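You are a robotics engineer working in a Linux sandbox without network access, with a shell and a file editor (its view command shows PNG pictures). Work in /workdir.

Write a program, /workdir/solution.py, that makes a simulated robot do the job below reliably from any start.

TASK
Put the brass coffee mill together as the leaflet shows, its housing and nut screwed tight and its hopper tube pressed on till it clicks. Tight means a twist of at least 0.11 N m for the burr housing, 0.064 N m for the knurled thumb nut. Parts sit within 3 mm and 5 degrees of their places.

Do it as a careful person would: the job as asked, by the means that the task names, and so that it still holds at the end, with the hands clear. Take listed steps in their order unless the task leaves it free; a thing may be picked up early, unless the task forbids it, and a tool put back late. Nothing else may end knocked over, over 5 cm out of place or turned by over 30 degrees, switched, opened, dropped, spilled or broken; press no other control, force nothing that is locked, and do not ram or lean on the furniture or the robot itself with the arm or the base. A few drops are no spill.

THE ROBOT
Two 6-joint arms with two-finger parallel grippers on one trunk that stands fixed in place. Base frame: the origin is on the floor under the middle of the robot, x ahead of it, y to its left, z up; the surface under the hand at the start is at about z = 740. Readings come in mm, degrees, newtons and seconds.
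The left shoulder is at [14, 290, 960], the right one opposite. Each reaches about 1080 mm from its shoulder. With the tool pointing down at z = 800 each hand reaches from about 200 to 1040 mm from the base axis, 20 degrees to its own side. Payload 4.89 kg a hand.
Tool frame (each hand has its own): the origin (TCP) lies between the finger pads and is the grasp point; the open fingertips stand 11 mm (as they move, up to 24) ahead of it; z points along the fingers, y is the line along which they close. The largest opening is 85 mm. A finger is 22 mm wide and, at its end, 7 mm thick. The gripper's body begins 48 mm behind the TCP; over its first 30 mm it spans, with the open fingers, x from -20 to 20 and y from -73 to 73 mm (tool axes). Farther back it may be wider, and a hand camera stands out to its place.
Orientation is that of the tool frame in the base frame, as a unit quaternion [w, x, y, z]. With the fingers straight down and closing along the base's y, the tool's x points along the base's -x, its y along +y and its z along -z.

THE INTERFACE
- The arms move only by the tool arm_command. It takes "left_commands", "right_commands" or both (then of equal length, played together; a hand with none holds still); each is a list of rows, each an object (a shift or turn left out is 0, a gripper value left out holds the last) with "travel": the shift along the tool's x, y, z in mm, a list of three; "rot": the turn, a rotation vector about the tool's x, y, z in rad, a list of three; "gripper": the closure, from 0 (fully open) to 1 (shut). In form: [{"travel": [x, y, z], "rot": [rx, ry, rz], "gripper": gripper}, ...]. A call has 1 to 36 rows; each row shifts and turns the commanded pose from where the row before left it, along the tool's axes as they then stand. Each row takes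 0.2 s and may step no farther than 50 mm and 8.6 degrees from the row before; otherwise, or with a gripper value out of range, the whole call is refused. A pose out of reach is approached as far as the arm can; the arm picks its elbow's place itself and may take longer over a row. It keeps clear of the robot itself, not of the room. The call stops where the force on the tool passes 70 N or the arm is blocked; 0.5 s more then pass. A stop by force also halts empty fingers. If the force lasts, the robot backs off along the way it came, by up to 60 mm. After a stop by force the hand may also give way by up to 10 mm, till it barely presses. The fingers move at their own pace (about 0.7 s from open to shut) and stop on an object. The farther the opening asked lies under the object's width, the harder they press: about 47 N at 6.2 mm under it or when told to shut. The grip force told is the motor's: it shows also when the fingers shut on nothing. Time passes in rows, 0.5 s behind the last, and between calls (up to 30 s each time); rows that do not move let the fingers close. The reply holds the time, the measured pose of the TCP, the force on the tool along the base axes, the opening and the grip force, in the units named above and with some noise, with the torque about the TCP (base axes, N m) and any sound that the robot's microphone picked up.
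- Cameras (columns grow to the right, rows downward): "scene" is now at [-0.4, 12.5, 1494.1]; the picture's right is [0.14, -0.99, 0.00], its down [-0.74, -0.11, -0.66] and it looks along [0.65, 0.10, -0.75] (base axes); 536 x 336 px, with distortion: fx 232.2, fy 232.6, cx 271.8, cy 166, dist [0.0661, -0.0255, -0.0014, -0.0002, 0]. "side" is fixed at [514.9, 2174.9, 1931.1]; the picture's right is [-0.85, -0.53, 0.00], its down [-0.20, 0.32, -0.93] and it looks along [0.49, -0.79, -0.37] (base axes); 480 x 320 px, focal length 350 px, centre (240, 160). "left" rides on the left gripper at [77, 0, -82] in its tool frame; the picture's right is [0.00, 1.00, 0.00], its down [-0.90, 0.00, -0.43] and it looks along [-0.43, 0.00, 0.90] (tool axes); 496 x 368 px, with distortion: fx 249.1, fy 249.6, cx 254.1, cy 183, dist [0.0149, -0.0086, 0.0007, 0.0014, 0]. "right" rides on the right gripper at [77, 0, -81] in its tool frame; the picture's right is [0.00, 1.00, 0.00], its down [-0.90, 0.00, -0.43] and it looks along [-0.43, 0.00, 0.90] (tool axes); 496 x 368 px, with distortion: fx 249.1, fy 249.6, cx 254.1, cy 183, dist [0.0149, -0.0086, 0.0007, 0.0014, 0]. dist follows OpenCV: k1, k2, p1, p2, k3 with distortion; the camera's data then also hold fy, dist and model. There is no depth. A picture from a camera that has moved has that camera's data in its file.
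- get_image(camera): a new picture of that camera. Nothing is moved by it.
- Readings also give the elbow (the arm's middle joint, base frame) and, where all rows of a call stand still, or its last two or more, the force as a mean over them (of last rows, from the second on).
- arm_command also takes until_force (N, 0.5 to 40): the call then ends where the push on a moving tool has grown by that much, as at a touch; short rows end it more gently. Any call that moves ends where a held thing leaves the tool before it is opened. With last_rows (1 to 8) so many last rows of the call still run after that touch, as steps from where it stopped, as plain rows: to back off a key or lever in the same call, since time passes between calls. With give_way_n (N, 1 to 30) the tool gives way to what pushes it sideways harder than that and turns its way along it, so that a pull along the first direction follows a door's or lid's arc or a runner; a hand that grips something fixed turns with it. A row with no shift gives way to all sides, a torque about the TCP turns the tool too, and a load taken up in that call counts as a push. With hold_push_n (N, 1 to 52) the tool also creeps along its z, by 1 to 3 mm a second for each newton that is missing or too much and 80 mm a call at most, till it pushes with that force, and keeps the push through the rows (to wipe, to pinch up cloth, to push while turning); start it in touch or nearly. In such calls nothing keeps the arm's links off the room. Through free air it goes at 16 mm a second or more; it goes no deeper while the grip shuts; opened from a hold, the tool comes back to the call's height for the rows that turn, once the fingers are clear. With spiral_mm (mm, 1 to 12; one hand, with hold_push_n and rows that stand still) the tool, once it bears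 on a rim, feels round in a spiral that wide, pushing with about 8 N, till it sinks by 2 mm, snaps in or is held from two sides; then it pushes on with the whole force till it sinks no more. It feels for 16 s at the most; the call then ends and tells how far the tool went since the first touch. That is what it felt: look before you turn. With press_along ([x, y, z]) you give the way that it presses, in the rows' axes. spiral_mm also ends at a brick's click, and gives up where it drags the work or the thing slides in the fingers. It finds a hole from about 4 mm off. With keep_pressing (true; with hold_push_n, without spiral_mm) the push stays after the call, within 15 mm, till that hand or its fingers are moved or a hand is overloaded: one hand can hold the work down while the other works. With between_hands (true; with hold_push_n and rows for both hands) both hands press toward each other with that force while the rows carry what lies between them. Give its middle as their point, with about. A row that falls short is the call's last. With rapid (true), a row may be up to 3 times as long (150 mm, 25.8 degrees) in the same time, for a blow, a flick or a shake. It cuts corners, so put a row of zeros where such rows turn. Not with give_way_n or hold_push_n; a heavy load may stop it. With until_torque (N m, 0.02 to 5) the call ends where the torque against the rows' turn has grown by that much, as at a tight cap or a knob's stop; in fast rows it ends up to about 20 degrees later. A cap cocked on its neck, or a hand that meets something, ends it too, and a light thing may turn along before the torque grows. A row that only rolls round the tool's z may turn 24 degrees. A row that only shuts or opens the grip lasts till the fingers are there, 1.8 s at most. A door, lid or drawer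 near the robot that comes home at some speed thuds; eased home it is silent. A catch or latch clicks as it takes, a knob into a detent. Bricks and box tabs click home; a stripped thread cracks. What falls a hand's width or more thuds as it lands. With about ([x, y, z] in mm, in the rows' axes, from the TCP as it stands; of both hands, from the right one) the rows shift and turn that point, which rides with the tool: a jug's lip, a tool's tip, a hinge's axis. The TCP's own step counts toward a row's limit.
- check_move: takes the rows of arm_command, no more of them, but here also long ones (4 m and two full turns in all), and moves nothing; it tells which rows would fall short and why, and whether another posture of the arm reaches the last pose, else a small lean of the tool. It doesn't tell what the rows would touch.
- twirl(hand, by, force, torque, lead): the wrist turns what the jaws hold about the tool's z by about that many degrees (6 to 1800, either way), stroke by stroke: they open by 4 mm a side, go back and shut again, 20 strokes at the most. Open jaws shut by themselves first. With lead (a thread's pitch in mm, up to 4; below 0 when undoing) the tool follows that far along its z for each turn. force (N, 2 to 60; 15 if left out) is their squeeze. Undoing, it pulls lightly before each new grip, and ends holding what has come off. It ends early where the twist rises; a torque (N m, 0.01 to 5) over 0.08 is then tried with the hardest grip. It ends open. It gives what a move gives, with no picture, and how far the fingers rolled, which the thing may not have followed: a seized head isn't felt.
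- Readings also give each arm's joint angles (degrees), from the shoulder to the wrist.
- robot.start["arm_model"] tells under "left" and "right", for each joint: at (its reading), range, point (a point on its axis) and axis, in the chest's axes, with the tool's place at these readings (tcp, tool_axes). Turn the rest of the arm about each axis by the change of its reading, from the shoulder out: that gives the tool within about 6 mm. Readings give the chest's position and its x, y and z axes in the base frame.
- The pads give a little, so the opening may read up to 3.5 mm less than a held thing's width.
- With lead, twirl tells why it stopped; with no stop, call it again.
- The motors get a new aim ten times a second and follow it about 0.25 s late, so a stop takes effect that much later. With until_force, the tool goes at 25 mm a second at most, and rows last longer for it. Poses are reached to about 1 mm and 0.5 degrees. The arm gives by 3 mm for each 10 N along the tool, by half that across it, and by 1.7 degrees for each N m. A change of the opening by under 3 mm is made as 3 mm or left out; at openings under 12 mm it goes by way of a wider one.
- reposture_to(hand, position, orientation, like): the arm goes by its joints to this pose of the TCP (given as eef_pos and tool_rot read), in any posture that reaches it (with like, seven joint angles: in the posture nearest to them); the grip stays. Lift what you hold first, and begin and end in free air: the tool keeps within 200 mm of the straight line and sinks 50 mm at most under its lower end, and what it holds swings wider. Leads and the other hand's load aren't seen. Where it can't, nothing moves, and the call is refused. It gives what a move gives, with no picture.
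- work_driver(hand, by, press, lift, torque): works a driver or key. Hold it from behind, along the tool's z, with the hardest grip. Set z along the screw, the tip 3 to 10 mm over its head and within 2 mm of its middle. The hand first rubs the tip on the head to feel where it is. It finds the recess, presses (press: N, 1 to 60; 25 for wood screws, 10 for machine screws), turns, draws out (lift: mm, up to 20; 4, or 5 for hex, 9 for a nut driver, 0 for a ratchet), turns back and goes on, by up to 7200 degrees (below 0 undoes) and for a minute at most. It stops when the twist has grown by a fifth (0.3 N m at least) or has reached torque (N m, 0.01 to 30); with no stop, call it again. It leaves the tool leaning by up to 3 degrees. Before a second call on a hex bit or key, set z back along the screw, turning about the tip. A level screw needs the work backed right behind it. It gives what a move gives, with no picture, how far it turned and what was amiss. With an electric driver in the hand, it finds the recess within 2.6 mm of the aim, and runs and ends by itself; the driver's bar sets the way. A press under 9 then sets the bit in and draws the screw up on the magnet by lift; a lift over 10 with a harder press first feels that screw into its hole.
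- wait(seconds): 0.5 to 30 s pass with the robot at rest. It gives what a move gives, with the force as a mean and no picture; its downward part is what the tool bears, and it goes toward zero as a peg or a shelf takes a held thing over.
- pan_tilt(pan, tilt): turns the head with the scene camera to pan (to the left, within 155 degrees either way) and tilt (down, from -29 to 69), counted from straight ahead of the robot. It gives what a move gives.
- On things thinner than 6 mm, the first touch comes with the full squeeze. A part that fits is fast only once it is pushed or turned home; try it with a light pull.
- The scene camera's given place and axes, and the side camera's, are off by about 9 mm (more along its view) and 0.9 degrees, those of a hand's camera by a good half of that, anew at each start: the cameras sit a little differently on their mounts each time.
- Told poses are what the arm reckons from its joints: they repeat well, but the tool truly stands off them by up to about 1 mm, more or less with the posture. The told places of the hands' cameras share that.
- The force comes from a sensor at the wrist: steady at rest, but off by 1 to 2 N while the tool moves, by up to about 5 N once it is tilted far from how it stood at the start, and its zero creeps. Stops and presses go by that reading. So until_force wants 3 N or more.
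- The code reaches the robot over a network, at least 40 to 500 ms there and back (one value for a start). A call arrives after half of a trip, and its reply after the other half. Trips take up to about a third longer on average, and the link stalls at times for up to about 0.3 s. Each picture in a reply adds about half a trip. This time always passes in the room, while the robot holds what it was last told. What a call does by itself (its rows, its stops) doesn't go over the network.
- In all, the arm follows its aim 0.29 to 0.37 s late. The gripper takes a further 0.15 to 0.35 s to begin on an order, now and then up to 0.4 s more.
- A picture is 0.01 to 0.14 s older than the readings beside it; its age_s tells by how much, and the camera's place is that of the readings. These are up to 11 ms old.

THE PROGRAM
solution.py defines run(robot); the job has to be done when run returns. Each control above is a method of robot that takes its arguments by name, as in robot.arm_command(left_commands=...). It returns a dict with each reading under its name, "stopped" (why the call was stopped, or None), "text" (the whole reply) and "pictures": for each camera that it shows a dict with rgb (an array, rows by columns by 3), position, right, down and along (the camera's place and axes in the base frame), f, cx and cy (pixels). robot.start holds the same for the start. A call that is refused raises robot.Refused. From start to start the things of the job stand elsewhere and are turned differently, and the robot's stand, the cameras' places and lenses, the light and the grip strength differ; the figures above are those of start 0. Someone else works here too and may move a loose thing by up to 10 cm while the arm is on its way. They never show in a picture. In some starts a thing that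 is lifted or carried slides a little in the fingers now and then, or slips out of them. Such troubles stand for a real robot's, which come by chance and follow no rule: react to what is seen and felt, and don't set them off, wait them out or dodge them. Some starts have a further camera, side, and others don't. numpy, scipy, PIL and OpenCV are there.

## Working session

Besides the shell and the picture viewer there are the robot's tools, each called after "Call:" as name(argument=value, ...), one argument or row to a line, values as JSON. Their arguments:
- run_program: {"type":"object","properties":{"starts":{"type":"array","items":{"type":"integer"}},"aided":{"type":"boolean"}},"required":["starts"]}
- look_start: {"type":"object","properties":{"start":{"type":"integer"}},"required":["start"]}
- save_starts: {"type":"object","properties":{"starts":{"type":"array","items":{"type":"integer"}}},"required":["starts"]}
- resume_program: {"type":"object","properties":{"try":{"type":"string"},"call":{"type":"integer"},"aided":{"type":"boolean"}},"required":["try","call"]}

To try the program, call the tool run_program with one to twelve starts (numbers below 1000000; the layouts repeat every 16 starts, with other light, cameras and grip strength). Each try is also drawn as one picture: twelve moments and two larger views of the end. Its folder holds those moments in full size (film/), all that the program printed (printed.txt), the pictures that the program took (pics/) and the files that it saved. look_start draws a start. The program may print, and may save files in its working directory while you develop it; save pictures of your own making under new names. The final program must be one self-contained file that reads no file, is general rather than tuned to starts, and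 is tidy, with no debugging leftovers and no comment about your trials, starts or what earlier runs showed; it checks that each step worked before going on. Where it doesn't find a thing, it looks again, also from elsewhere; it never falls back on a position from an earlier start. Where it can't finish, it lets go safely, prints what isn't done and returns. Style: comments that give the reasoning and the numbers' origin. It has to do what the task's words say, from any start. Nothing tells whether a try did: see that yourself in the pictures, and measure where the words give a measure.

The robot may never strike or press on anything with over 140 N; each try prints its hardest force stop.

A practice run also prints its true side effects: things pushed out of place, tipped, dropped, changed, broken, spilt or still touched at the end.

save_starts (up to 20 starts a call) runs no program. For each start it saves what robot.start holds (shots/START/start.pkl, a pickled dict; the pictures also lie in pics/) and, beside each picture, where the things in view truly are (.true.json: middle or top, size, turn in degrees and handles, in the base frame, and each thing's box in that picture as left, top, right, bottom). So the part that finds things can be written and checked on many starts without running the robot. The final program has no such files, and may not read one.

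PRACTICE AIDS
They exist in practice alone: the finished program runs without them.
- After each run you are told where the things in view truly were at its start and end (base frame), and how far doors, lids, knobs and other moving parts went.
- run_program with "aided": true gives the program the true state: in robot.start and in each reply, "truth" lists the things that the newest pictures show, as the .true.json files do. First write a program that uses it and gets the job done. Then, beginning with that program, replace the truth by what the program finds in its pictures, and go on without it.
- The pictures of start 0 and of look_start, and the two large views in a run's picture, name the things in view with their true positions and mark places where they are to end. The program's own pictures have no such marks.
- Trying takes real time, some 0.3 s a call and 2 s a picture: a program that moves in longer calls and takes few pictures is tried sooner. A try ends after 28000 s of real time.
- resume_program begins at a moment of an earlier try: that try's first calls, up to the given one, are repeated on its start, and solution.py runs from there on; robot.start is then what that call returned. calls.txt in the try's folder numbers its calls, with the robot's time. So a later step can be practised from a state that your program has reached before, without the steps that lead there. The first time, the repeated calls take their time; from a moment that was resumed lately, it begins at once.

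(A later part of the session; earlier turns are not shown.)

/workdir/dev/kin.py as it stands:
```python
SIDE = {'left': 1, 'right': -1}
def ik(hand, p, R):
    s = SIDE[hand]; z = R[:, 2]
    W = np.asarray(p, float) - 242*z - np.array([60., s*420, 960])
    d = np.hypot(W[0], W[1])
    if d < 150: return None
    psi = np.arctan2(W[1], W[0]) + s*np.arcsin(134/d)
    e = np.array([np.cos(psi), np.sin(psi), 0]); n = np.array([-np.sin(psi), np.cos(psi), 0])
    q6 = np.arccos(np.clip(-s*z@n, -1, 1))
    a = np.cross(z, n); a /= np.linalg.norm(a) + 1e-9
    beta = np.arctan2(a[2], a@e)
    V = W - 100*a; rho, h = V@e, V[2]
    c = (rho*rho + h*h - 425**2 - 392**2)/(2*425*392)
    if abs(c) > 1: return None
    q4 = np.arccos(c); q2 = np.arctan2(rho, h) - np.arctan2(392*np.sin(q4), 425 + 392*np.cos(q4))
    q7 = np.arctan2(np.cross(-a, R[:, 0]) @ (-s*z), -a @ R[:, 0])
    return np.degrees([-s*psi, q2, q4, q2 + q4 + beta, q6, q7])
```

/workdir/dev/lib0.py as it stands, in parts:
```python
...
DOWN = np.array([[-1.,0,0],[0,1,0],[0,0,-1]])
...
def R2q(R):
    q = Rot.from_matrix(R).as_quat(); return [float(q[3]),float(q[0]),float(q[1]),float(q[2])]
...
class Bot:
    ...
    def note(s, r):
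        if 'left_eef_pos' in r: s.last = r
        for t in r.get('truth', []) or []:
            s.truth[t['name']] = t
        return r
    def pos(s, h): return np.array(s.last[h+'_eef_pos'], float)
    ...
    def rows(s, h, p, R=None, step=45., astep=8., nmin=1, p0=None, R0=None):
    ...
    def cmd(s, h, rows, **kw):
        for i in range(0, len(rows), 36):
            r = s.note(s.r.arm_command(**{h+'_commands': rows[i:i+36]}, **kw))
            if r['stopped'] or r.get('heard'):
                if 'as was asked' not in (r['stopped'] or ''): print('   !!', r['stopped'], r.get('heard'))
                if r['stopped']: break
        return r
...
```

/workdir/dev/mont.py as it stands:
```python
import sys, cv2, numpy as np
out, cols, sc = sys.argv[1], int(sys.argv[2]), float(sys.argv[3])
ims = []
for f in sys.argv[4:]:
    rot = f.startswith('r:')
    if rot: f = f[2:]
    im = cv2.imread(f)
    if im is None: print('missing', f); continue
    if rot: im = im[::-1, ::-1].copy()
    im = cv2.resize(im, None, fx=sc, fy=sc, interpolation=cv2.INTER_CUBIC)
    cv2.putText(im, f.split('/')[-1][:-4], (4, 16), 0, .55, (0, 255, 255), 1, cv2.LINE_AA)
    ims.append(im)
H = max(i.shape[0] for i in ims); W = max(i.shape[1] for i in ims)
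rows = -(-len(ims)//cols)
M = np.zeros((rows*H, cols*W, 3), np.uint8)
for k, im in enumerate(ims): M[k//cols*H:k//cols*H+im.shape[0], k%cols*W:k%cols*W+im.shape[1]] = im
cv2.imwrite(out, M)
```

Call:
run_program(
  starts=[1],
  aided=true,
)

```text
start 1: the program ran to its end; ended at 122 s after 94 calls; force stops 0; side effects: none; picture: runs/022_start1/film.png
truly, at the start (base frame, mm): mill cup middle [830.0, 261.0, 762.0], turned 178.0 degrees; burr spindle middle [807.0, -154.0, 813.0], turned -70.0 degrees; ring burr middle [672.0, -62.0, 752.0], turned 77.0 degrees; domed lid middle [762.0, 68.0, 750.0], turned 72.0 degrees; mill crank middle [789.0, -306.0, 756.0], turned -71.0 degrees; burr housing middle [843.0, -50.0, 756.0], turned -63.0 degrees; hopper tube middle [690.0, 222.0, 765.0], turned 138.0 degrees; knurled thumb nut middle [891.0, 104.0, 746.0], turned -115.0 degrees; spindle block middle [807.0, -154.0, 749.0], turned -70.0 degrees
truly, at the end (base frame, mm): mill cup middle [830.0, 261.0, 762.0], turned 178.0 degrees; burr spindle middle [807.0, -154.0, 813.0], turned -70.0 degrees; ring burr middle [672.0, -62.0, 752.0], turned 77.0 degrees; domed lid middle [762.0, 68.0, 750.0], turned 72.0 degrees; mill crank middle [789.0, -306.0, 756.0], turned -71.0 degrees; burr housing middle [843.0, -50.0, 756.0], turned -63.0 degrees; hopper tube middle [690.0, 222.0, 765.0], turned 138.0 degrees; knurled thumb nut middle [891.0, 104.0, 746.0], turned -115.0 degrees; spindle block middle [807.0, -154.0, 749.0], turned -70.0 degrees
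```

```bash
cd /workdir; cat runs/022_start1/log.txt
```

```text
0 0.4:-0.3 0.8:0.6 1.2:0.5 1.6:0.5 2.0:1.9 2.4:1.9 2.8:1.9 3.2:2.7 2.8:2.7 2.4:1.7 2.0:1.8 1.6:1.8 1.2:0.4 0.8:0.4 0.4:-0.2 0.0:-0.2 -0.4:-0.3 -0.8:-1.7 -1.2:-1.8 -1.6:-1.8 -2.0:-2.2 -2.4:-2.1 -2.8:-3.5 -3.2:-3.5 0.0:-0.6
1 0.4:-0.4 0.8:0.5 1.2:1.0 1.6:0.9 2.0:1.6 2.4:1.6 2.8:1.6 3.2:3.2 2.8:3.2 2.4:1.9 2.0:1.9 1.6:1.9 1.2:0.9 0.8:1.0 0.4:-0.2 0.0:-0.0 -0.4:-0.9 -0.8:-0.9 -1.2:-1.5 -1.6:-2.4 -2.0:-2.4 -2.4:-2.4 -2.8:-3.0 -3.2:-3.7 0.0:-0.3
2 0.4:0.2 0.8:1.1 1.2:0.8 1.6:1.8 2.0:1.8 2.4:1.8 2.8:2.8 3.2:2.8 2.8:2.8 2.4:2.8 2.0:2.0 1.6:2.0 1.2:0.9 0.8:1.2 0.4:0.4 0.0:0.4 -0.4:0.4 -0.8:-0.5 -1.2:-0.5 -1.6:-1.8 -2.0:-1.8 -2.4:-1.8 -2.8:-2.6 -3.2:-2.5 0.0:0.6
dither [-0.93  0.41  0.74]
dither [-0.86  0.1   0.66]
dither [-0.69  0.14  0.5 ]
dither [-0.47 -0.13  0.67]
dither [-0.29 -0.02  0.78]
dither [-0.54  0.45  0.38]
oneway [-0.46 -0.2   0.9 ] [-0.46 -0.2   0.9 ]
oneway [-0.44  0.07  0.72] [-0.44  0.07  0.62]
oneway [-0.61  0.08  0.85] [-0.55  0.16  0.85]
oneway [-0.56  0.54  1.08] [-0.48  0.48  0.98]
oneway [-0.47  0.19  0.96] [-0.52  0.11  0.86]
oneway [-0.98 -0.26  0.6 ] [-0.9  -0.32  0.5 ]
```

```bash
cd /workdir; cat > dev/e6.py <<'E'
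def run(robot):
    b = Bot(robot); h='left'; f=open('log.txt','w')
    P=b.pos(h); R=DOWN.copy()
    def mv(p,Rn=None,step=45.,**kw):
        nonlocal P,R
        Rn=R if Rn is None else Rn
        b.cmd(h,b.rows(h,p,Rn,step,8.,1,P,R),**kw); P=np.array(p,float); R=Rn
    O=np.array([620,50,1000.])
    mv(O)
    for kw in ({},{'give_way_n':10},{'until_force':10},{'rapid':True},{'about':[0,0,20]}):
        for i in (0,1):
            out=[]
            for s in list(np.arange(1,12)*.2)+[0]:
                mv(O+s*np.eye(3)[i],**kw); out.append(f'{s:.1f}:{(b.pos(h)-O)[i]:.1f}')
            print(kw,i,' '.join(out),file=f)
    for i in (0,1):
        out=[]
        for s in list(np.arange(1,12)*.2)+[0]:
            t=b.last['t']
            b.note(robot.reposture_to(hand=h,position=(O+s*np.eye(3)[i]).tolist(),orientation=R2q(R))); out.append(f'{s:.1f}:{(b.pos(h)-O)[i]:.1f}')
        print('rep',i,' '.join(out),b.last['t']-t,file=f)
    out=[]
    for k in range(12):
        b.cmd(h,[{'rot':[0,0.002,0]}]); out.append(str(b.last['left_tool_rot'][0])+'/'+str(b.last['left_eef_pos'][0]))
    print(' '.join(out),file=f)
    f.close()
E
cat dev/lib0.py dev/kin.py dev/e6.py > solution.py
```

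```text
(no output)
```

Call:
run_program(
  starts=[1],
  aided=true,
)

```text
start 1: the program ran to its end; ended at 165 s after 157 calls; force stops 0; side effects: none; picture: runs/023_start1/film.png
truly, at the start (base frame, mm): mill cup middle [830.0, 261.0, 762.0], turned 178.0 degrees; burr spindle middle [807.0, -154.0, 813.0], turned -70.0 degrees; ring burr middle [672.0, -62.0, 752.0], turned 77.0 degrees; domed lid middle [762.0, 68.0, 750.0], turned 72.0 degrees; mill crank middle [789.0, -306.0, 756.0], turned -71.0 degrees; burr housing middle [843.0, -50.0, 756.0], turned -63.0 degrees; hopper tube middle [690.0, 222.0, 765.0], turned 138.0 degrees; knurled thumb nut middle [891.0, 104.0, 746.0], turned -115.0 degrees; spindle block middle [807.0, -154.0, 749.0], turned -70.0 degrees
truly, at the end (base frame, mm): mill cup middle [830.0, 261.0, 762.0], turned 178.0 degrees; burr spindle middle [807.0, -154.0, 813.0], turned -70.0 degrees; ring burr middle [672.0, -62.0, 752.0], turned 77.0 degrees; domed lid middle [762.0, 68.0, 750.0], turned 72.0 degrees; mill crank middle [789.0, -306.0, 756.0], turned -71.0 degrees; burr housing middle [843.0, -50.0, 756.0], turned -63.0 degrees; hopper tube middle [690.0, 222.0, 765.0], turned 138.0 degrees; knurled thumb nut middle [891.0, 104.0, 746.0], turned -115.0 degrees; spindle block middle [807.0, -154.0, 749.0], turned -70.0 degrees
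```

```bash
cd /workdir; cat runs/023_start1/log.txt; head -c 900 runs/023_start1/calls.txt
```

```text
{} 0 0.2:0.3 0.4:0.4 0.6:1.4 0.8:1.4 1.0:1.4 1.2:1.4 1.4:1.3 1.6:2.3 1.8:2.3 2.0:2.2 2.2:2.2 0.0:0.2
{} 1 0.2:-0.7 0.4:0.3 0.6:0.3 0.8:0.3 1.0:0.3 1.2:0.3 1.4:1.3 1.6:1.2 1.8:1.3 2.0:1.3 2.2:1.3 0.0:-0.9
{'give_way_n': 10} 0 0.2:0.4 0.4:0.4 0.6:1.3 0.8:1.2 1.0:1.2 1.2:1.2 1.4:1.2 1.6:2.3 1.8:2.2 2.0:2.2 2.2:2.2 0.0:0.2
{'give_way_n': 10} 1 0.2:-0.9 0.4:0.2 0.6:0.1 0.8:0.1 1.0:0.1 1.2:0.1 1.4:1.2 1.6:1.1 1.8:1.1 2.0:1.1 2.2:1.1 0.0:-0.4
{'until_force': 10} 0 0.2:0.5 0.4:0.5 0.6:1.6 0.8:1.5 1.0:1.5 1.2:1.5 1.4:1.5 1.6:2.5 1.8:2.5 2.0:2.5 2.2:2.5 0.0:0.4
{'until_force': 10} 1 0.2:-0.5 0.4:-0.5 0.6:0.5 0.8:0.4 1.0:0.4 1.2:0.4 1.4:0.4 1.6:1.5 1.8:1.4 2.0:1.4 2.2:1.4 0.0:-0.7
{'rapid': True} 0 0.2:0.4 0.4:0.4 0.6:1.3 0.8:1.3 1.0:1.3 1.2:1.3 1.4:1.3 1.6:2.4 1.8:2.4 2.0:2.4 2.2:2.4 0.0:0.4
{'rapid': True} 1 0.2:-0.4 0.4:-0.4 0.6:0.3 0.8:0.2 1.0:0.2 1.2:0.2 1.4:0.2 1.6:1.2 1.8:1.2 2.0:1.2 2.2:1.2 0.0:-0.7
{'about': [0, 0, 20]} 0 0.2:0.4 0.4:0.5 0.6:1.5 0.8:1.4 1.0:1.5 1.2:1.5 1.4:1.5 1.6:2.5 1.8:2.4 2.0:2.4 2.2:2.4 0.0:0.3
{'about': [0, 0, 20]} 1 0.2:-0.9 0.4:0.3 0.6:0.2 0.8:0.2 1.0:0.2 1.2:0.2 1.4:1.4 1.6:1.3 1.8:1.3 2.0:1.3 2.2:1.3 0.0:-0.3
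rep 0 0.2:0.3 0.4:0.3 0.6:0.3 0.8:0.3 1.0:0.3 1.2:1.2 1.4:1.2 1.6:1.2 1.8:1.2 2.0:1.2 2.2:2.4 0.0:-0.4 1.0999999999999943
rep 1 0.2:0.1 0.4:0.1 0.6:0.1 0.8:1.1 1.0:1.0 1.2:1.0 1.4:1.0 1.6:1.0 1.8:2.0 2.0:2.0 2.2:2.0 0.0:-0.2 1.0999999999999943
0.0/619.8 0.0/619.8 -0.004/619.9 -0.004/619.9 -0.004/619.9 -0.004/619.9 -0.004/619.9 -0.009/620.1 -0.009/620.0 -0.009/620.0 -0.009/620.0 -0.013/620.0
1 2.4 s arm_command
2 3.5 s arm_command
3 4.5 s arm_command
4 5.5 s arm_command
5 6.6 s arm_command
6 7.6 s arm_command
7 8.7 s arm_command
8 9.7 s arm_command
9 10.7 s arm_command
10 11.8 s arm_command
11 12.8 s arm_command
12 13.9 s arm_command
13 14.9 s arm_command
14 15.9 s arm_command
15 17.0 s arm_command
16 18.1 s arm_command
17 19.1 s arm_command
18 20.1 s arm_command
19 21.2 s arm_command
20 22.2 s arm_command
21 23.3 s arm_command
22 24.3 s arm_command
23 25.4 s arm_command
24 26.4 s arm_command
25 27.4 s arm_command
26 28.5 s arm_command
27 29.5 s arm_command
28 30.6 s arm_command
29 31.6 s arm_command
30 32.6 s arm_command
31 33.7 s arm_command
32 34.7 s arm_command
33 35.8 s arm_command
34 36.8 s arm_command
35 37.8 s arm_command
36 38.9 s arm_command
37 39.9 s arm_command
38 41.0 s arm_command
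39 42.0 s arm_command
40 43.1 s arm_command
41 44.1 s arm_command
42 45.1 s arm_c
```

```bash
cd /workdir
python3 dev/mont.py /tmp/m.png 4 1 $(for n in cup housing lid nut; do echo r:runs/006_start8/${n}_side.png; done; for n in cup housing lid nut; do echo r:runs/006_start8/${n}_under.png; done;  for n in cup housing lid nut; do echo r:runs/006_start8/${n}_held.png; done); ls runs/01[0-9]*/*.png | grep -v film | tr '\n' ' '
```

```text
runs/010_start8/housing_on.png runs/010_start8/sp_above.png runs/010_start8/sp_held.png runs/010_start8/sp_open.png runs/010_start8/sp_side.png runs/010_start8/sp_side2.png runs/010_start8/sp_touch.png runs/011_start8/ring_above.png runs/011_start8/ring_held.png runs/011_start8/ring_in.png runs/011_start8/ring_low.png runs/011_start8/ring_open.png runs/011_start8/ring_touch.png runs/011_start8/sp_in.png runs/012_start8/ring_in.png runs/012_start8/ring_touch.png runs/012_start8/tube_top.png runs/013_start8/tube_above.png runs/013_start8/tube_held.png runs/013_start8/tube_near.png runs/013_start8/tube_under.png runs/013_start8/tube_under2.png runs/014_start8/t0.png runs/014_start8/t1.png runs/014_start8/t2.png runs/014_start8/t3.png runs/014_start8/t5.png runs/015_start8/crank_above.png runs/015_start8/crank_on.png runs/015_start8/crank_open.png runs/015_start8/crank_touch.png runs/015_start8/lid_above.png runs/015_start8/lid_on.png runs/016_start8/crank_above.png runs/016_start8/crank_touch.png runs/016_start8/lid_above.png runs/016_start8/lid_on.png runs/017_start8/crank_on.png runs/017_start8/nut_above.png runs/017_start8/nut_touch.png runs/019_start8/fork0.png runs/019_start8/fork1.png 
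```

View /tmp/m.png

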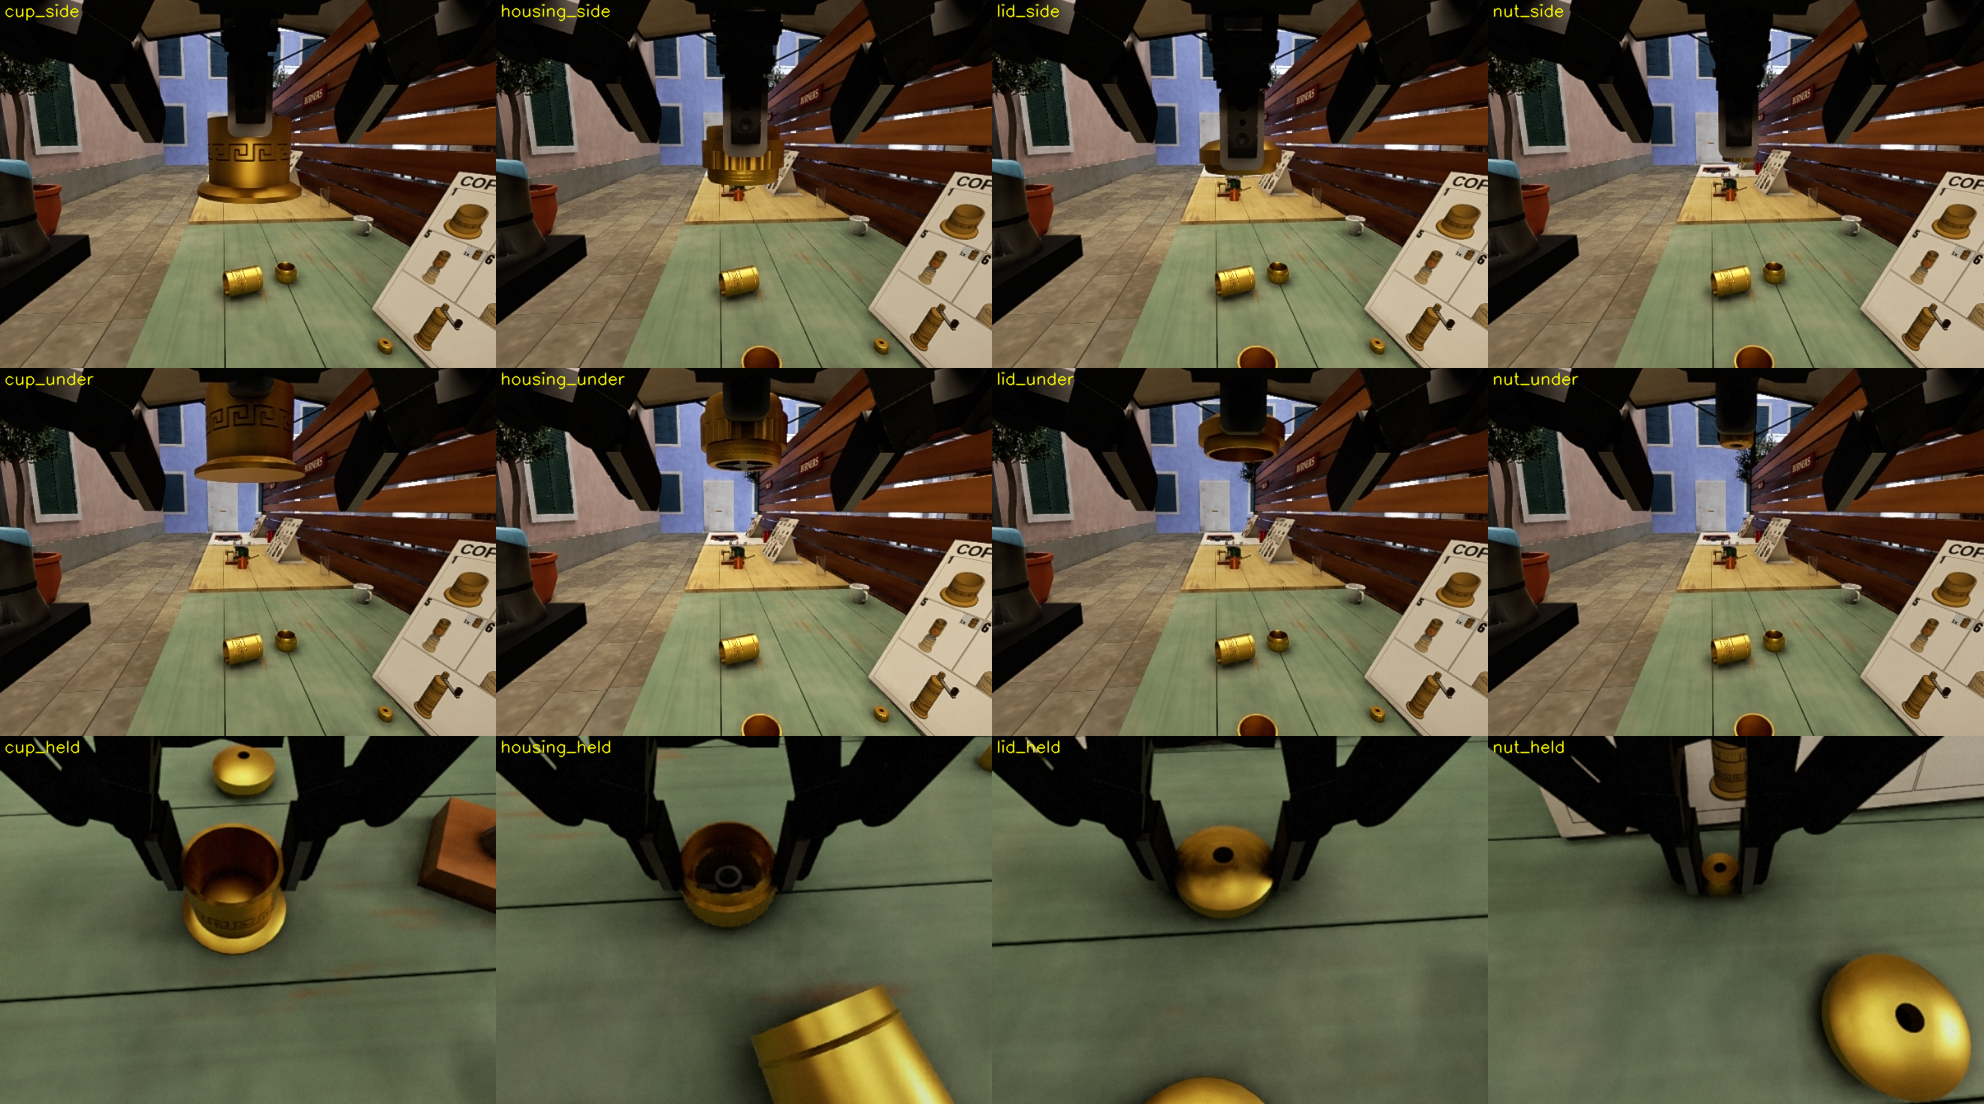

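```bash
cd /workdir; cat dev/e5.py; sed -n 1,60p dev/e4.py | cut -c1-200; tail -30 runs/020_start8/printed.txt | cut -c1-200
```

```text
def run(robot):
    b = Bot(robot); h = 'left'
    def P(tag):
        r = b.last; t = b.truth
        print(tag, r['t'], r[h+'_eef_pos'], r[h+'_wrist_force'], r[h+'_torque'][2], r[h+'_grip_width'], t['burr housing']['yaw'], t['mill cup']['yaw'], t['burr housing']['foot_top_z'], (r['stopped'] or '')[:50])
    for i in range(4):
        b.cmd(h, [{'travel': [0,0,2.5]}] + [{}]*2); P('push')
    for k in range(4):
        for i in range(4):
            r = b.cmd(h, [{'rot': [0,0,np.radians(10)], 'travel': [0,0,2/36]}]*6+[{}]*2); P('turn')
            if abs(b.truth['mill cup']['yaw'] + 147) > 40: return
        b.cmd(h, [{'travel': [0,0,-10]}]); P('relax'); b.grip(h, G(60))
        b.cmd(h, [{'rot': [0,0,np.radians(-23.9)]}]*10); b.grip(h, 1); P('regrip')
        b.cmd(h, [{'travel': [0,0,2.5]}]*4 + [{}]*2); P('push')
def G(w): return 1 - w/85.2
def run(robot):
    b = Bot(robot); h = 'left'
    T = {k: np.array(v['centre']) for k, v in b.truth.items()}
    b.go('right', [600, -330, 1100], ori(0,0))
    b.go('right', [600, -20, 1075], ori(90, 55)); b.show('right')
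    cam = b.snap('right')['position']; print(cam)
    S = np.array([600, cam[1]+150, cam[2]-5])
    for name, z, w in [('burr housing', 778, 66), ('domed lid', 766, 66), ('mill cup', 795, 66), ('knurled thumb nut', 769, 36)]:
        t = T[name]; s = name.split()[-1]
        b.go(h, [620, 300, 1050], ori(0), g=G(w))
        b.go(h, [t[0], t[1], 900], ori(0)); b.go(h, [t[0], t[1], z], step=25); b.grip(h, 1); b.show(h, s); b.snap(h, s+'_held')
        p = b.pos(h)
        b.go(h, [t[0], t[1], 900], step=25); b.show(h, 'lifted')
        b.go(h, [620, 300, 1000])
        b.go(h, S + [0, 0, z - t[2]], ori(0)); b.show(h, 'shown'); b.snap('right', s+'_side')
        b.go(h, S + [0, 0, z - t[2] + 50], ori(0)); b.snap('right', s+'_under')
        b.go(h, [620, 300, 1000]); b.go(h, [t[0], t[1], 900]); b.go(h, p + [0,0,1], step=20); b.grip(h, G(w)); b.go(h, [t[0], t[1], 900])
push 20.5 [627.4, 138.0, 813.0] [-2.4, 1.5, 4.3] 0.01 50.8 -104.0 -147.0 [780.0, 813.0] 
push 22.0 [627.4, 138.0, 813.0] [-3.5, 2.2, 8.9] 0.0 50.8 -104.0 -147.0 [780.0, 813.0] 
push 23.5 [627.4, 138.0, 813.0] [-5.3, 2.6, 15.7] 0.02 50.8 -104.0 -147.0 [780.0, 813.0] 
push 25.0 [627.5, 138.0, 812.9] [-6.5, 3.2, 20.2] 0.03 50.8 -104.0 -147.0 [780.0, 813.0] 
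turn 27.5 [627.6, 137.9, 811.5] [-5.8, 2.9, 19.7] 0.05 50.8 -164.0 -147.0 [780.0, 813.0] 
turn 30.0 [627.9, 137.5, 810.6] [-6.2, 0.1, 20.1] 0.04 50.8 136.0 -147.0 [779.0, 812.0] 
turn 32.5 [627.6, 137.3, 810.0] [-4.9, -0.7, 17.8] 0.05 50.8 75.0 -147.0 [779.0, 812.0] 
turn 35.0 [627.3, 137.6, 809.1] [-4.8, -0.6, 18.3] 0.05 50.8 15.0 -147.0 [779.0, 812.0] 
relax 36.1 [627.2, 138.9, 809.6] [-0.4, 0.1, -2.9] 0.02 50.8 15.0 -147.0 [779.0, 812.0] 
regrip 42.8 [627.4, 138.2, 810.7] [-0.8, 1.3, -0.2] 0.02 50.8 15.0 -148.0 [779.0, 812.0] 
push 44.9 [627.7, 138.3, 810.1] [-6.6, 2.7, 21.2] -0.02 50.8 15.0 -148.0 [779.0, 812.0] 
turn 47.4 [627.2, 138.4, 808.7] [-5.4, 2.6, 19.7] 0.03 50.8 -44.0 -148.0 [778.0, 811.0] 
turn 49.9 [627.9, 138.7, 807.5] [-5.7, 5.1, 17.7] 0.01 50.8 -104.0 -148.0 [778.0, 811.0] 
turn 52.4 [628.3, 138.7, 807.0] [-1.4, 2.7, 17.5] 0.05 50.8 -163.0 -148.0 [778.0, 811.0] 
turn 54.9 [628.2, 138.6, 806.5] [-1.3, 1.8, 16.7] 0.03 50.8 137.0 -148.0 [777.0, 810.0] 
relax 56.8 [628.3, 137.5, 808.3] [-0.3, 0.9, -0.6] 0.01 50.8 137.0 -148.0 [779.0, 812.0] 
regrip 64.3 [627.4, 138.0, 808.6] [-0.3, 0.3, -0.2] 0.02 50.5 137.0 -147.0 [777.0, 810.0] 
push 66.4 [627.4, 137.9, 806.7] [-5.3, 2.7, 18.1] 0.03 50.0 134.0 -147.0 [777.0, 810.0] 
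turn 68.9 [627.3, 138.0, 806.4] [-4.7, 3.0, 19.9] 0.03 50.0 74.0 -147.0 [777.0, 810.0] 
turn 71.4 [627.7, 138.3, 806.0] [-5.3, 3.0, 20.0] 0.04 50.0 14.0 -147.0 [777.0, 810.0] 
turn 73.9 [628.1, 138.0, 805.6] [-3.4, 2.1, 20.2] 0.09 50.0 -45.0 -149.0 [776.0, 809.0] 
turn 76.4 [629.5, 137.9, 805.4] [-0.1, 0.2, 20.5] 0.2 50.0 -105.0 155.0 [776.0, 809.0] 
```

```bash
mkdir -p /workdir/src; cd /workdir; cat > src/p1_base.py <<'E'
"""Assembles the brass coffee mill in the order of its leaflet.

Cup, burr housing (screwed), spindle, ring burr, hopper tube (pressed till it clicks), lid,
crank, thumb nut (screwed).

All seeing is done with the two hand cameras. Colour blobs tell roughly where the parts lie;
the edges of small geometric models, fitted to close pictures, then tell exactly where a part is
on the table, in the fingers or on the mill. Every part is lowered under a force guard, and the
height at which it comes to rest tells whether it went in.

Units are mm, degrees, N and N m. A pose is a 4 x 4 matrix in the base frame. A part's own frame
has its origin in the middle of its underside and z along its axis, up as it sits in the mill.
"""
from functools import cached_property

import cv2
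import numpy as np
from numpy.linalg import inv, norm
from scipy.optimize import linear_sum_assignment
from scipy.spatial.transform import Rotation

TABLE = 740.0
X, Y, Z = np.eye(3)


class Trouble(Exception):
    """A step did not work out; the message says why."""


# ---------------------------------------------------------------------------------- geometry

def pose(position=(0, 0, 0), rotation=np.eye(3)):
    matrix = np.eye(4)
    matrix[:3, :3], matrix[:3, 3] = rotation, position
    return matrix


def turn(vector):
    """The rotation matrix of a rotation vector in degrees."""
    return Rotation.from_rotvec(vector, degrees=True).as_matrix()


def turn_of(rotation):
    return Rotation.from_matrix(rotation[:3, :3]).as_rotvec(degrees=True)


def shifted(frame, shift):
    return pose(shift) @ frame


def turned(frame, vector, centre):
    """The pose turned by a rotation vector (base axes) about a point."""
    return pose(centre, turn(vector)) @ pose(-np.asarray(centre)) @ frame


def placed(frame, points):
    return np.asarray(points) @ frame[:3, :3].T + frame[:3, 3]


def between(start, goal, share):
    rotation = start[:3, :3] @ turn(share * turn_of(inv(start) @ goal))
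    return pose(start[:3, 3] + share * (goal[:3, 3] - start[:3, 3]), rotation)


def unit(vectors):
    return vectors / (norm(vectors, axis=-1, keepdims=True) + 1e-12)


def heading(vector):
    return np.degrees(np.arctan2(vector[1], vector[0]))


def direction(degrees):
    return turn(degrees * Z)[:, 0]


def wrapped(angle, period=360.0):
    return (angle + period / 2) % period - period / 2


def tilt(frame):
    return np.degrees(np.arccos(np.clip(frame[2, 2], -1, 1)))


def attitude(yaw, pitch):
    """Tool axes with the fingers closing level: pointing down, then tipped by pitch towards the
    heading yaw. A negative pitch swings the camera up, over the fingertips."""
    return turn(yaw * Z) @ turn(-pitch * Y) @ np.diag([-1.0, 1.0, -1.0])


def yaw_of(tool):
    return heading(tool[:3, 1]) - 90

E
cat > src/p4_arm.py <<'E'

# -------------------------------------------------------------------------------------- arms

FULL_OPENING = 85.2
# Link sizes, read off robot.start["arm_model"].
SHOULDER = np.array([60.0, 420.0, 960.0])
UPPER_ARM, FOREARM, ARM_OFFSET, WRIST_LINK, HAND_LENGTH = 425.0, 392.0, 134.0, 100.0, 242.0
# The joints' ranges, less a margin that also keeps off the stretched elbow and the straight wrist.
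JOINT_LOW = np.array([-100, -60, 16, -50, 18, -170])
JOINT_HIGH = np.array([100, 100, 150, 260, 162, 170])
ROW_TIME = 0.2
ROWS_PER_CALL = 36


def hand_balls(opening):
    """Balls (x, y, z, radius) in the tool frame that wrap the gripper and its camera."""
    tip, side = fingertip(opening), opening / 2
    finger = [(x, side + 3.5, tip - back, 6.5) for x in (-5.5, 5.5) for back in (5, 15)]
    finger += [(0, side + 7, tip - 31, 13), (0, side + 13, tip - 50, 17), (0, 30 + side / 2, -50, 24)]
    body = [(0, 0, -68, 22), (0, 0, -105, 42), (0, 0, -150, 44), (0, 0, -195, 46),
            (-38, 0, -97, 25), (50, 0, -95, 16), (77, 0, -86, 21)]
    return np.array(finger + [(x, -y, z, r) for x, y, z, r in finger] + body)


class Arm:
    """One arm: its kinematics, its readings and the rows that move it."""

    def __init__(self, robot, readings, name):
        self.robot, self.readings, self.name = robot, readings, name
        self.side = 1 if name == "left" else -1
        self.aim = self.pose      # rows add to the commanded pose, so that is kept track of
        self.mount = np.eye(4)    # the camera's true pose in the frame of its told one
        self.stopped = self.heard = None

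    @property
    def pose(self):
        w, x, y, z = self.readings[self.name + "_tool_rot"]
        return pose(self.readings[self.name + "_eef_pos"], Rotation.from_quat([x, y, z, w]).as_matrix())

    @property
    def opening(self):
        return self.readings[self.name + "_grip_width"]

    @property
    def force(self):
        return np.array(self.readings.get(self.name + "_mean force", self.readings[self.name + "_wrist_force"]))

    @property
    def twist(self):
        return self.readings[self.name + "_torque"][2]

    @property
    def roll(self):
        """The wrist's last joint, counted in the sense of a turn about the tool's z."""
        return -self.side * self.readings[self.name + "_joint angles"][6]

    def posture(self, tool):
        """The six joint angles for a tool pose and balls along the links, or None if out of range."""
        shoulder = SHOULDER * [1, self.side, 1]
        wrist = tool[:3, 3] - HAND_LENGTH * tool[:3, 2] - shoulder
        if norm(wrist[:2]) < 2 * ARM_OFFSET:
            return None
        swing = np.arctan2(wrist[1], wrist[0]) + self.side * np.arcsin(ARM_OFFSET / norm(wrist[:2]))
        out = np.array([np.cos(swing), np.sin(swing), 0])
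        across = np.array([-out[1], out[0], 0])
        link = unit(np.cross(tool[:3, 2], across))
        knuckle = wrist - WRIST_LINK * link
        cosine = (knuckle @ out) ** 2 + knuckle[2] ** 2 - UPPER_ARM ** 2 - FOREARM ** 2
        cosine /= 2 * UPPER_ARM * FOREARM
        if abs(cosine) > 1:
            return None
        bend = np.arccos(cosine)
        lean = np.arctan2(knuckle @ out, knuckle[2]) - np.arctan2(FOREARM * np.sin(bend), UPPER_ARM + FOREARM * cosine)
        back = -self.side * tool[:3, 2]
        joints = np.degrees([-self.side * swing, lean, bend, lean + bend + np.arctan2(link[2], link @ out),
                             np.arccos(np.clip(back @ across, -1, 1)),
                             np.arctan2(np.cross(-link, tool[:3, 0]) @ back, -link @ tool[:3, 0])])
        if (joints < JOINT_LOW).any() or (joints > JOINT_HIGH).any():
            return None
        elbow = UPPER_ARM * (np.sin(lean) * out + np.cos(lean) * Z)
        corner = knuckle - (knuckle @ across) * across
        centres = np.vstack([np.linspace(elbow, corner, 6), np.linspace(corner, knuckle, 3)[1:],
                             np.linspace(knuckle, wrist, 3)[1:]]) + shoulder
        return joints, np.c_[centres, np.full(len(centres), 65.0)]

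    def balls(self, tool, opening):
        """Balls in the base frame that wrap hand and arm, or None if the pose is out of range."""
        posture = self.posture(tool)
        if posture is None:
            return None
        hand = hand_balls(opening)
        return np.vstack([np.c_[placed(tool, hand[:, :3]), hand[:, 3]], posture[1]])

    def call(self, control, **arguments):
        reply = getattr(self.robot, control)(**arguments)
        self.readings.clear()
        self.readings.update(reply)
        self.stopped, self.heard = reply["stopped"], reply.get("heard")
        if self.stopped or control == "twirl":    # the robot then goes on from where the tool is
            self.aim = self.pose

    def row_to(self, goal):
        """One row. The robot rounds rows to 0.1 mm, so the aim is advanced by the rounded row."""
        step = inv(self.aim) @ goal
        travel, rot = np.round(step[:3, 3], 1), np.round(np.radians(turn_of(step)), 3)
        if abs(rot[2]) > np.radians(8.3):    # only a pure roll may be that fast
            rot[:2] = 0
        self.aim = self.aim @ pose(travel, turn(np.degrees(rot)))
        return {"travel": travel.tolist(), "rot": rot.tolist()}

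    def move(self, *goals, speed=150.0, roll_speed=115.0, opening=None, rest=0, **options):
        """Straight lines through the goals; returns whether the call ran to its end."""
        rows = []
        for goal in goals:
            start = self.aim
            swing = turn_of(inv(start) @ goal)
            turn_speed = roll_speed if norm(swing[:2]) < 0.3 else 40.0    # a row's limits: 24 and 8.6 degrees
            time = max(norm(goal[:3, 3] - start[:3, 3]) / speed, norm(swing) / turn_speed)
            count = int(np.ceil(time / ROW_TIME - 1e-3))
            rows += [self.row_to(between(start, goal, (k + 1) / count)) for k in range(count)]
        rows += [{} for _ in range(rest if rows else max(rest, 1))]
        if opening is not None:
            rows[0]["gripper"] = float(np.clip(1 - opening / FULL_OPENING, 0, 1))
        for first in range(0, len(rows), ROWS_PER_CALL):
            self.call("arm_command", **{self.name + "_commands": rows[first:first + ROWS_PER_CALL]}, **options)
            if self.stopped:
                return False
        return True

    def rise(self, height, **options):
        return self.move(shifted(self.aim, height * Z), **options)

    def jaws(self, opening):
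        self.move(opening=opening)

    def look(self):
        picture = self.robot.get_image(camera=self.name)["pictures"][self.name]
        return View(picture, self.mount, self.pose, self.opening)

E
cat > dev/d1.py <<'E'
import pickle
def fingertip(o): return np.interp(o,[0,17,38,51,68,85],[24.2,24.5,23.3,21.3,17.1,11])
N=[0]
def save(arm,name):
    r=arm.robot.get_image(camera=arm.name); p=dict(r['pictures'][arm.name])
    N[0]+=1
    pickle.dump({'pic':p,'arm':arm.name,'tool':arm.pose,'opening':arm.opening,'truth':r.get('truth')},open(f'v{N[0]:03d}_{name}.pkl','wb'))
    for t in r.get('truth',[]): TR[t['name']]=t
TR={}
def go(arm,goal,**kw):
    # turn by way of the yaw that keeps the wrist in range
    y0,y1=yaw_of(arm.aim),yaw_of(goal)
    d=wrapped(y1-y0)
    for dd in (d,d-360*np.sign(d)):
        n=int(max(abs(dd)/20,1)); way=[]
        a=turned(arm.aim,-y0*Z,arm.aim[:3,3]); b=turned(goal,-y1*Z,goal[:3,3])
        for k in range(n+1):
            T=between(a,b,k/n); way.append(turned(T,(y0+dd*k/n)*Z,T[:3,3]))
        q=[arm.posture(T) for T in way]
        if all(x is not None for x in q) and np.abs(np.diff([x[0][5] for x in q])).max()<90:
            return arm.move(*way[1:],speed=220,**kw)
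    print('no way',goal[:3,3],y1); return False
def run(robot):
    rd=dict(robot.start); L,R=Arm(robot,rd,'left'),Arm(robot,rd,'right')
    for t in robot.start['truth']: TR[t['name']]=t
    for a in (L,R): go(a,pose([480,a.side*450,1080],attitude(0,0)))
    for a in (L,R):
        for x,y in ((540,450),(760,420),(800,130),(560,130)):
            go(a,pose([x,a.side*y,1040],attitude(0,-10))); save(a,'survey')
        go(a,pose([480,a.side*450,1080],attitude(0,0)))
    if not FULL: return
    for a,names in ((L,['mill cup','burr housing','hopper tube']),(R,['domed lid','ring burr','knurled thumb nut','mill crank','burr spindle'])):
        for n in names:
            c=np.array(TR[n]['centre']); top=TR[n]['foot_top_z'][1]
            go(a,pose([c[0],c[1],960],attitude(-100,0)))
            for yaw,pitch,h in ((-100,0,45),(-10,0,45),(80,0,45),(80,0,150),(80,-38,45),(80,-38,15),(-100,-38,30)):
                T=pose([c[0],c[1],top+h],attitude(yaw,pitch))
                B=a.balls(T,85)
                sp=np.array(TR['burr spindle']['centre'])
                if B is None or (n!='burr spindle' and (np.hypot(norm(B[:,:2]-sp[:2],axis=1),np.maximum(B[:,2]-881,0))-B[:,3]).min()<15): print('skip',n,yaw,pitch); continue
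                Tu=T.copy(); Tu[2,3]=max(960,T[2,3]); U=a.aim.copy(); U[2,3]=max(960,U[2,3])
                if norm(turn_of(inv(a.aim)@T))>2: a.move(U,speed=220); 
                if norm(turn_of(inv(a.aim)@T))>2 and not go(a,Tu): continue
                a.move(T,speed=220,rest=1); save(a,n.split()[-1])
            U=a.aim.copy(); U[2,3]=970; a.move(U)
        go(a,pose([560,a.side*400,960],attitude(0,-25)))
        for o in (85,64,50,30,10,0): a.jaws(o); save(a,f'jaws{o}')
E
(cat src/p1_base.py src/p4_arm.py dev/d1.py; echo FULL=True) > solution.py
```

```text
(no output)
```

Call:
run_program(
  starts=[12],
  aided=true,
)

```text
start 12: the program crashed; ended at 30 s after 21 calls; force stops 0; side effects: none; picture: runs/024_start12/film.png
truly, at the start (base frame, mm): mill cup middle [674.0, 195.0, 762.0], turned -1.0 degrees; burr spindle middle [756.0, -66.0, 813.0], turned -123.0 degrees; ring burr middle [563.0, -187.0, 752.0], turned -134.0 degrees; domed lid middle [612.0, -44.0, 750.0], turned 53.0 degrees; mill crank middle [831.0, -205.0, 756.0], turned -165.0 degrees; burr housing middle [710.0, 296.0, 756.0], turned 62.0 degrees; hopper tube middle [783.0, 127.0, 765.0], turned 17.0 degrees; knurled thumb nut middle [736.0, -366.0, 746.0], turned 14.0 degrees; spindle block middle [756.0, -66.0, 749.0], turned -123.0 degrees
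truly, at the end (base frame, mm): mill cup middle [674.0, 195.0, 762.0], turned -1.0 degrees; burr spindle middle [756.0, -66.0, 813.0], turned -123.0 degrees; ring burr middle [563.0, -187.0, 752.0], turned -134.0 degrees; domed lid middle [612.0, -44.0, 750.0], turned 53.0 degrees; mill crank middle [831.0, -205.0, 756.0], turned -165.0 degrees; burr housing middle [710.0, 296.0, 756.0], turned 62.0 degrees; hopper tube middle [783.0, 127.0, 765.0], turned 17.0 degrees; knurled thumb nut middle [736.0, -366.0, 746.0], turned 14.0 degrees
Traceback (most recent call last):
  File "solution.py", line 267, in run
    go(a,pose([c[0],c[1],960],attitude(-100,0)))
    ~~^^^^^^^^^^^^^^^^^^^^^^^^^^^^^^^^^^^^^^^^^^
  File "solution.py", line 253, in go
    return arm.move(*way[1:],speed=220,**kw)
           ~~~~~~~~^^^^^^^^^^^^^^^^^^^^^^^^^
  File "solution.py", line 218, in move
    self.call("arm_command", **{self.name + "_commands": rows[first:first + ROWS_PER_CALL]}, **options)
    ~~~~~~~~~^^^^^^^^^^^^^^^^^^^^^^^^^^^^^^^^^^^^^^^^^^^^^^^^^^^^^^^^^^^^^^^^^^^^^^^^^^^^^^^^^^^^^^^^^^
  File "solution.py", line 188, in call
    reply = getattr(self.robot, control)(**arguments)
Refused: row 1 steps farther than a row can; nothing moved
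```

```bash
cd /workdir; python3 - <<'E'
s=open('src/p4_arm.py').read()
s=s.replace("""            turn_speed = roll_speed if norm(swing[:2]) < 0.3 else 40.0    # a row's limits: 24 and 8.6 degrees
            time = max(norm(goal[:3, 3] - start[:3, 3]) / speed, norm(swing) / turn_speed)
""","""            way = norm(goal[:3, 3] - start[:3, 3])
            rolls = norm(swing[:2]) < 0.3 and way < 3
            time = max(way / speed, norm(swing) / (roll_speed if rolls else 40.0))    # rows of 24 or 8.6 degrees
""")
open('src/p4_arm.py','w').write(s)
s=open('dev/d1.py').read()
s=s.replace("    if not FULL: return\n","""    if not FULL: return
    for tv in ([0,0,.1],[0,0,1],[0,0,5],[.1,0,0],[1,0,0],[3,0,0]):
        try: robot.arm_command(left_commands=[{'travel':tv,'rot':[0,0,.4]},{'rot':[0,0,-.4]},{'travel':[-v for v in tv]}]); print(tv,'ok')
        except robot.Refused as e: print(tv,'refused')
""")
open('dev/d1.py','w').write(s)
E
(cat src/p1_base.py src/p4_arm.py dev/d1.py; echo FULL=True) > solution.py
```

```text
(no output)
```

Call:
run_program(
  starts=[12],
  aided=true,
)

```text
start 12: the program ran to its end; ended at 292 s after 229 calls; force stops 0; side effects: none; picture: runs/025_start12/film.png
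truly, at the start (base frame, mm): mill cup middle [674.0, 195.0, 762.0], turned -1.0 degrees; burr spindle middle [756.0, -66.0, 813.0], turned -123.0 degrees; ring burr middle [563.0, -187.0, 752.0], turned -134.0 degrees; domed lid middle [612.0, -44.0, 750.0], turned 53.0 degrees; mill crank middle [831.0, -205.0, 756.0], turned -165.0 degrees; burr housing middle [710.0, 296.0, 756.0], turned 62.0 degrees; hopper tube middle [783.0, 127.0, 765.0], turned 17.0 degrees; knurled thumb nut middle [736.0, -366.0, 746.0], turned 14.0 degrees; spindle block middle [756.0, -66.0, 749.0], turned -123.0 degrees
truly, at the end (base frame, mm): mill cup middle [674.0, 195.0, 762.0], turned -1.0 degrees; burr spindle middle [756.0, -66.0, 813.0], turned -123.0 degrees; ring burr middle [563.0, -187.0, 752.0], turned -134.0 degrees; domed lid middle [612.0, -44.0, 750.0], turned 53.0 degrees; mill crank middle [831.0, -205.0, 756.0], turned -165.0 degrees; burr housing middle [682.0, 350.0, 756.0], turned 57.0 degrees; hopper tube middle [783.0, 127.0, 765.0], turned 17.0 degrees; spindle block middle [756.0, -66.0, 749.0], turned -123.0 degrees
[0, 0, 0.1] ok
[0, 0, 1] ok
[0, 0, 5] refused
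[0.1, 0, 0] ok
[1, 0, 0] ok
[3, 0, 0] refused
no way [783. 127. 960.] -100.0
no way [ 831. -205.  960.] -100.0
no way [756. -66. 960.] -100.0
no way [756. -66. 960.] -100.0
no way [756. -66. 960.] -9.999999999999986
no way [756. -66. 960.] 80.0
no way [756. -66. 960.] 80.0
```

```bash
cd /workdir; (cat src/p1_base.py src/p4_arm.py dev/d1.py; echo FULL=False) > solution.py; cat > dev/pk.py <<'E'
# pk.py out cols scale half files... : montage of pickled views (upright); half>0 crops round picture point given as cx,cy,half
import sys, cv2, numpy as np, pickle
out, cols, sc = sys.argv[1], int(sys.argv[2]), float(sys.argv[3]); box=sys.argv[4]
ims=[]
for f in sys.argv[5:]:
    d=pickle.load(open(f,'rb')); im=d['pic']['rgb']
    if im.ndim!=3: im=cv2.imdecode(im,1)
    im=im[...,::-1]
    if box!='0':
        cx,cy,h=map(int,box.split(',')); im=im[max(cy-h,0):cy+h,cx-h:cx+h]
    im=(255*(im[::-1,::-1]/255.)**.85).astype(np.uint8)
    im=cv2.resize(im,None,fx=sc,fy=sc,interpolation=cv2.INTER_CUBIC if sc>1 else cv2.INTER_AREA)
    cv2.putText(im,f.split('/')[-1][:-4],(4,14),0,.5,(0,255,255),1,cv2.LINE_AA); ims.append(im)
H=max(i.shape[0] for i in ims); W=max(i.shape[1] for i in ims); rows=-(-len(ims)//cols)
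M=np.zeros((rows*H,cols*W,3),np.uint8)
for k,im in enumerate(ims): M[k//cols*H:k//cols*H+im.shape[0],k%cols*W:k%cols*W+im.shape[1]]=im
cv2.imwrite(out,M)
E
ls runs/025_start12 | tr '\n' ' '; python3 dev/pk.py /tmp/m.png 7 1.2 256,190,115 $(ls runs/025_start12/v*.pkl | grep -v -e survey -e jaws); df -h /workdir | tail -1
```

```text
calls.txt film film.png pics printed.txt solution.py v001_survey.pkl v002_survey.pkl v003_survey.pkl v004_survey.pkl v005_survey.pkl v006_survey.pkl v007_survey.pkl v008_survey.pkl v009_cup.pkl v010_cup.pkl v011_cup.pkl v012_cup.pkl v013_cup.pkl v014_cup.pkl v015_cup.pkl v016_housing.pkl v017_housing.pkl v018_housing.pkl v019_housing.pkl v020_housing.pkl v021_housing.pkl v022_housing.pkl v023_tube.pkl v024_tube.pkl v025_tube.pkl v026_tube.pkl v027_tube.pkl v028_tube.pkl v029_jaws85.pkl v030_jaws64.pkl v031_jaws50.pkl v032_jaws30.pkl v033_jaws10.pkl v034_jaws0.pkl v035_lid.pkl v036_lid.pkl v037_lid.pkl v038_lid.pkl v039_lid.pkl v040_lid.pkl v041_lid.pkl v042_burr.pkl v043_burr.pkl v044_burr.pkl v045_burr.pkl v046_burr.pkl v047_burr.pkl v048_burr.pkl v049_nut.pkl v050_nut.pkl v051_nut.pkl v052_nut.pkl v053_nut.pkl v054_nut.pkl v055_nut.pkl v056_crank.pkl v057_crank.pkl v058_crank.pkl v059_crank.pkl v060_crank.pkl v061_crank.pkl v062_spindle.pkl v063_spindle.pkl v064_spindle.pkl v065_jaws85.pkl v066_jaws64.pkl v067_jaws50.pkl v068_jaws30.pkl v069_jaws10.pkl v070_jaws0.pkl /dev/vda        252G  1.7G   80G   3% /
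```

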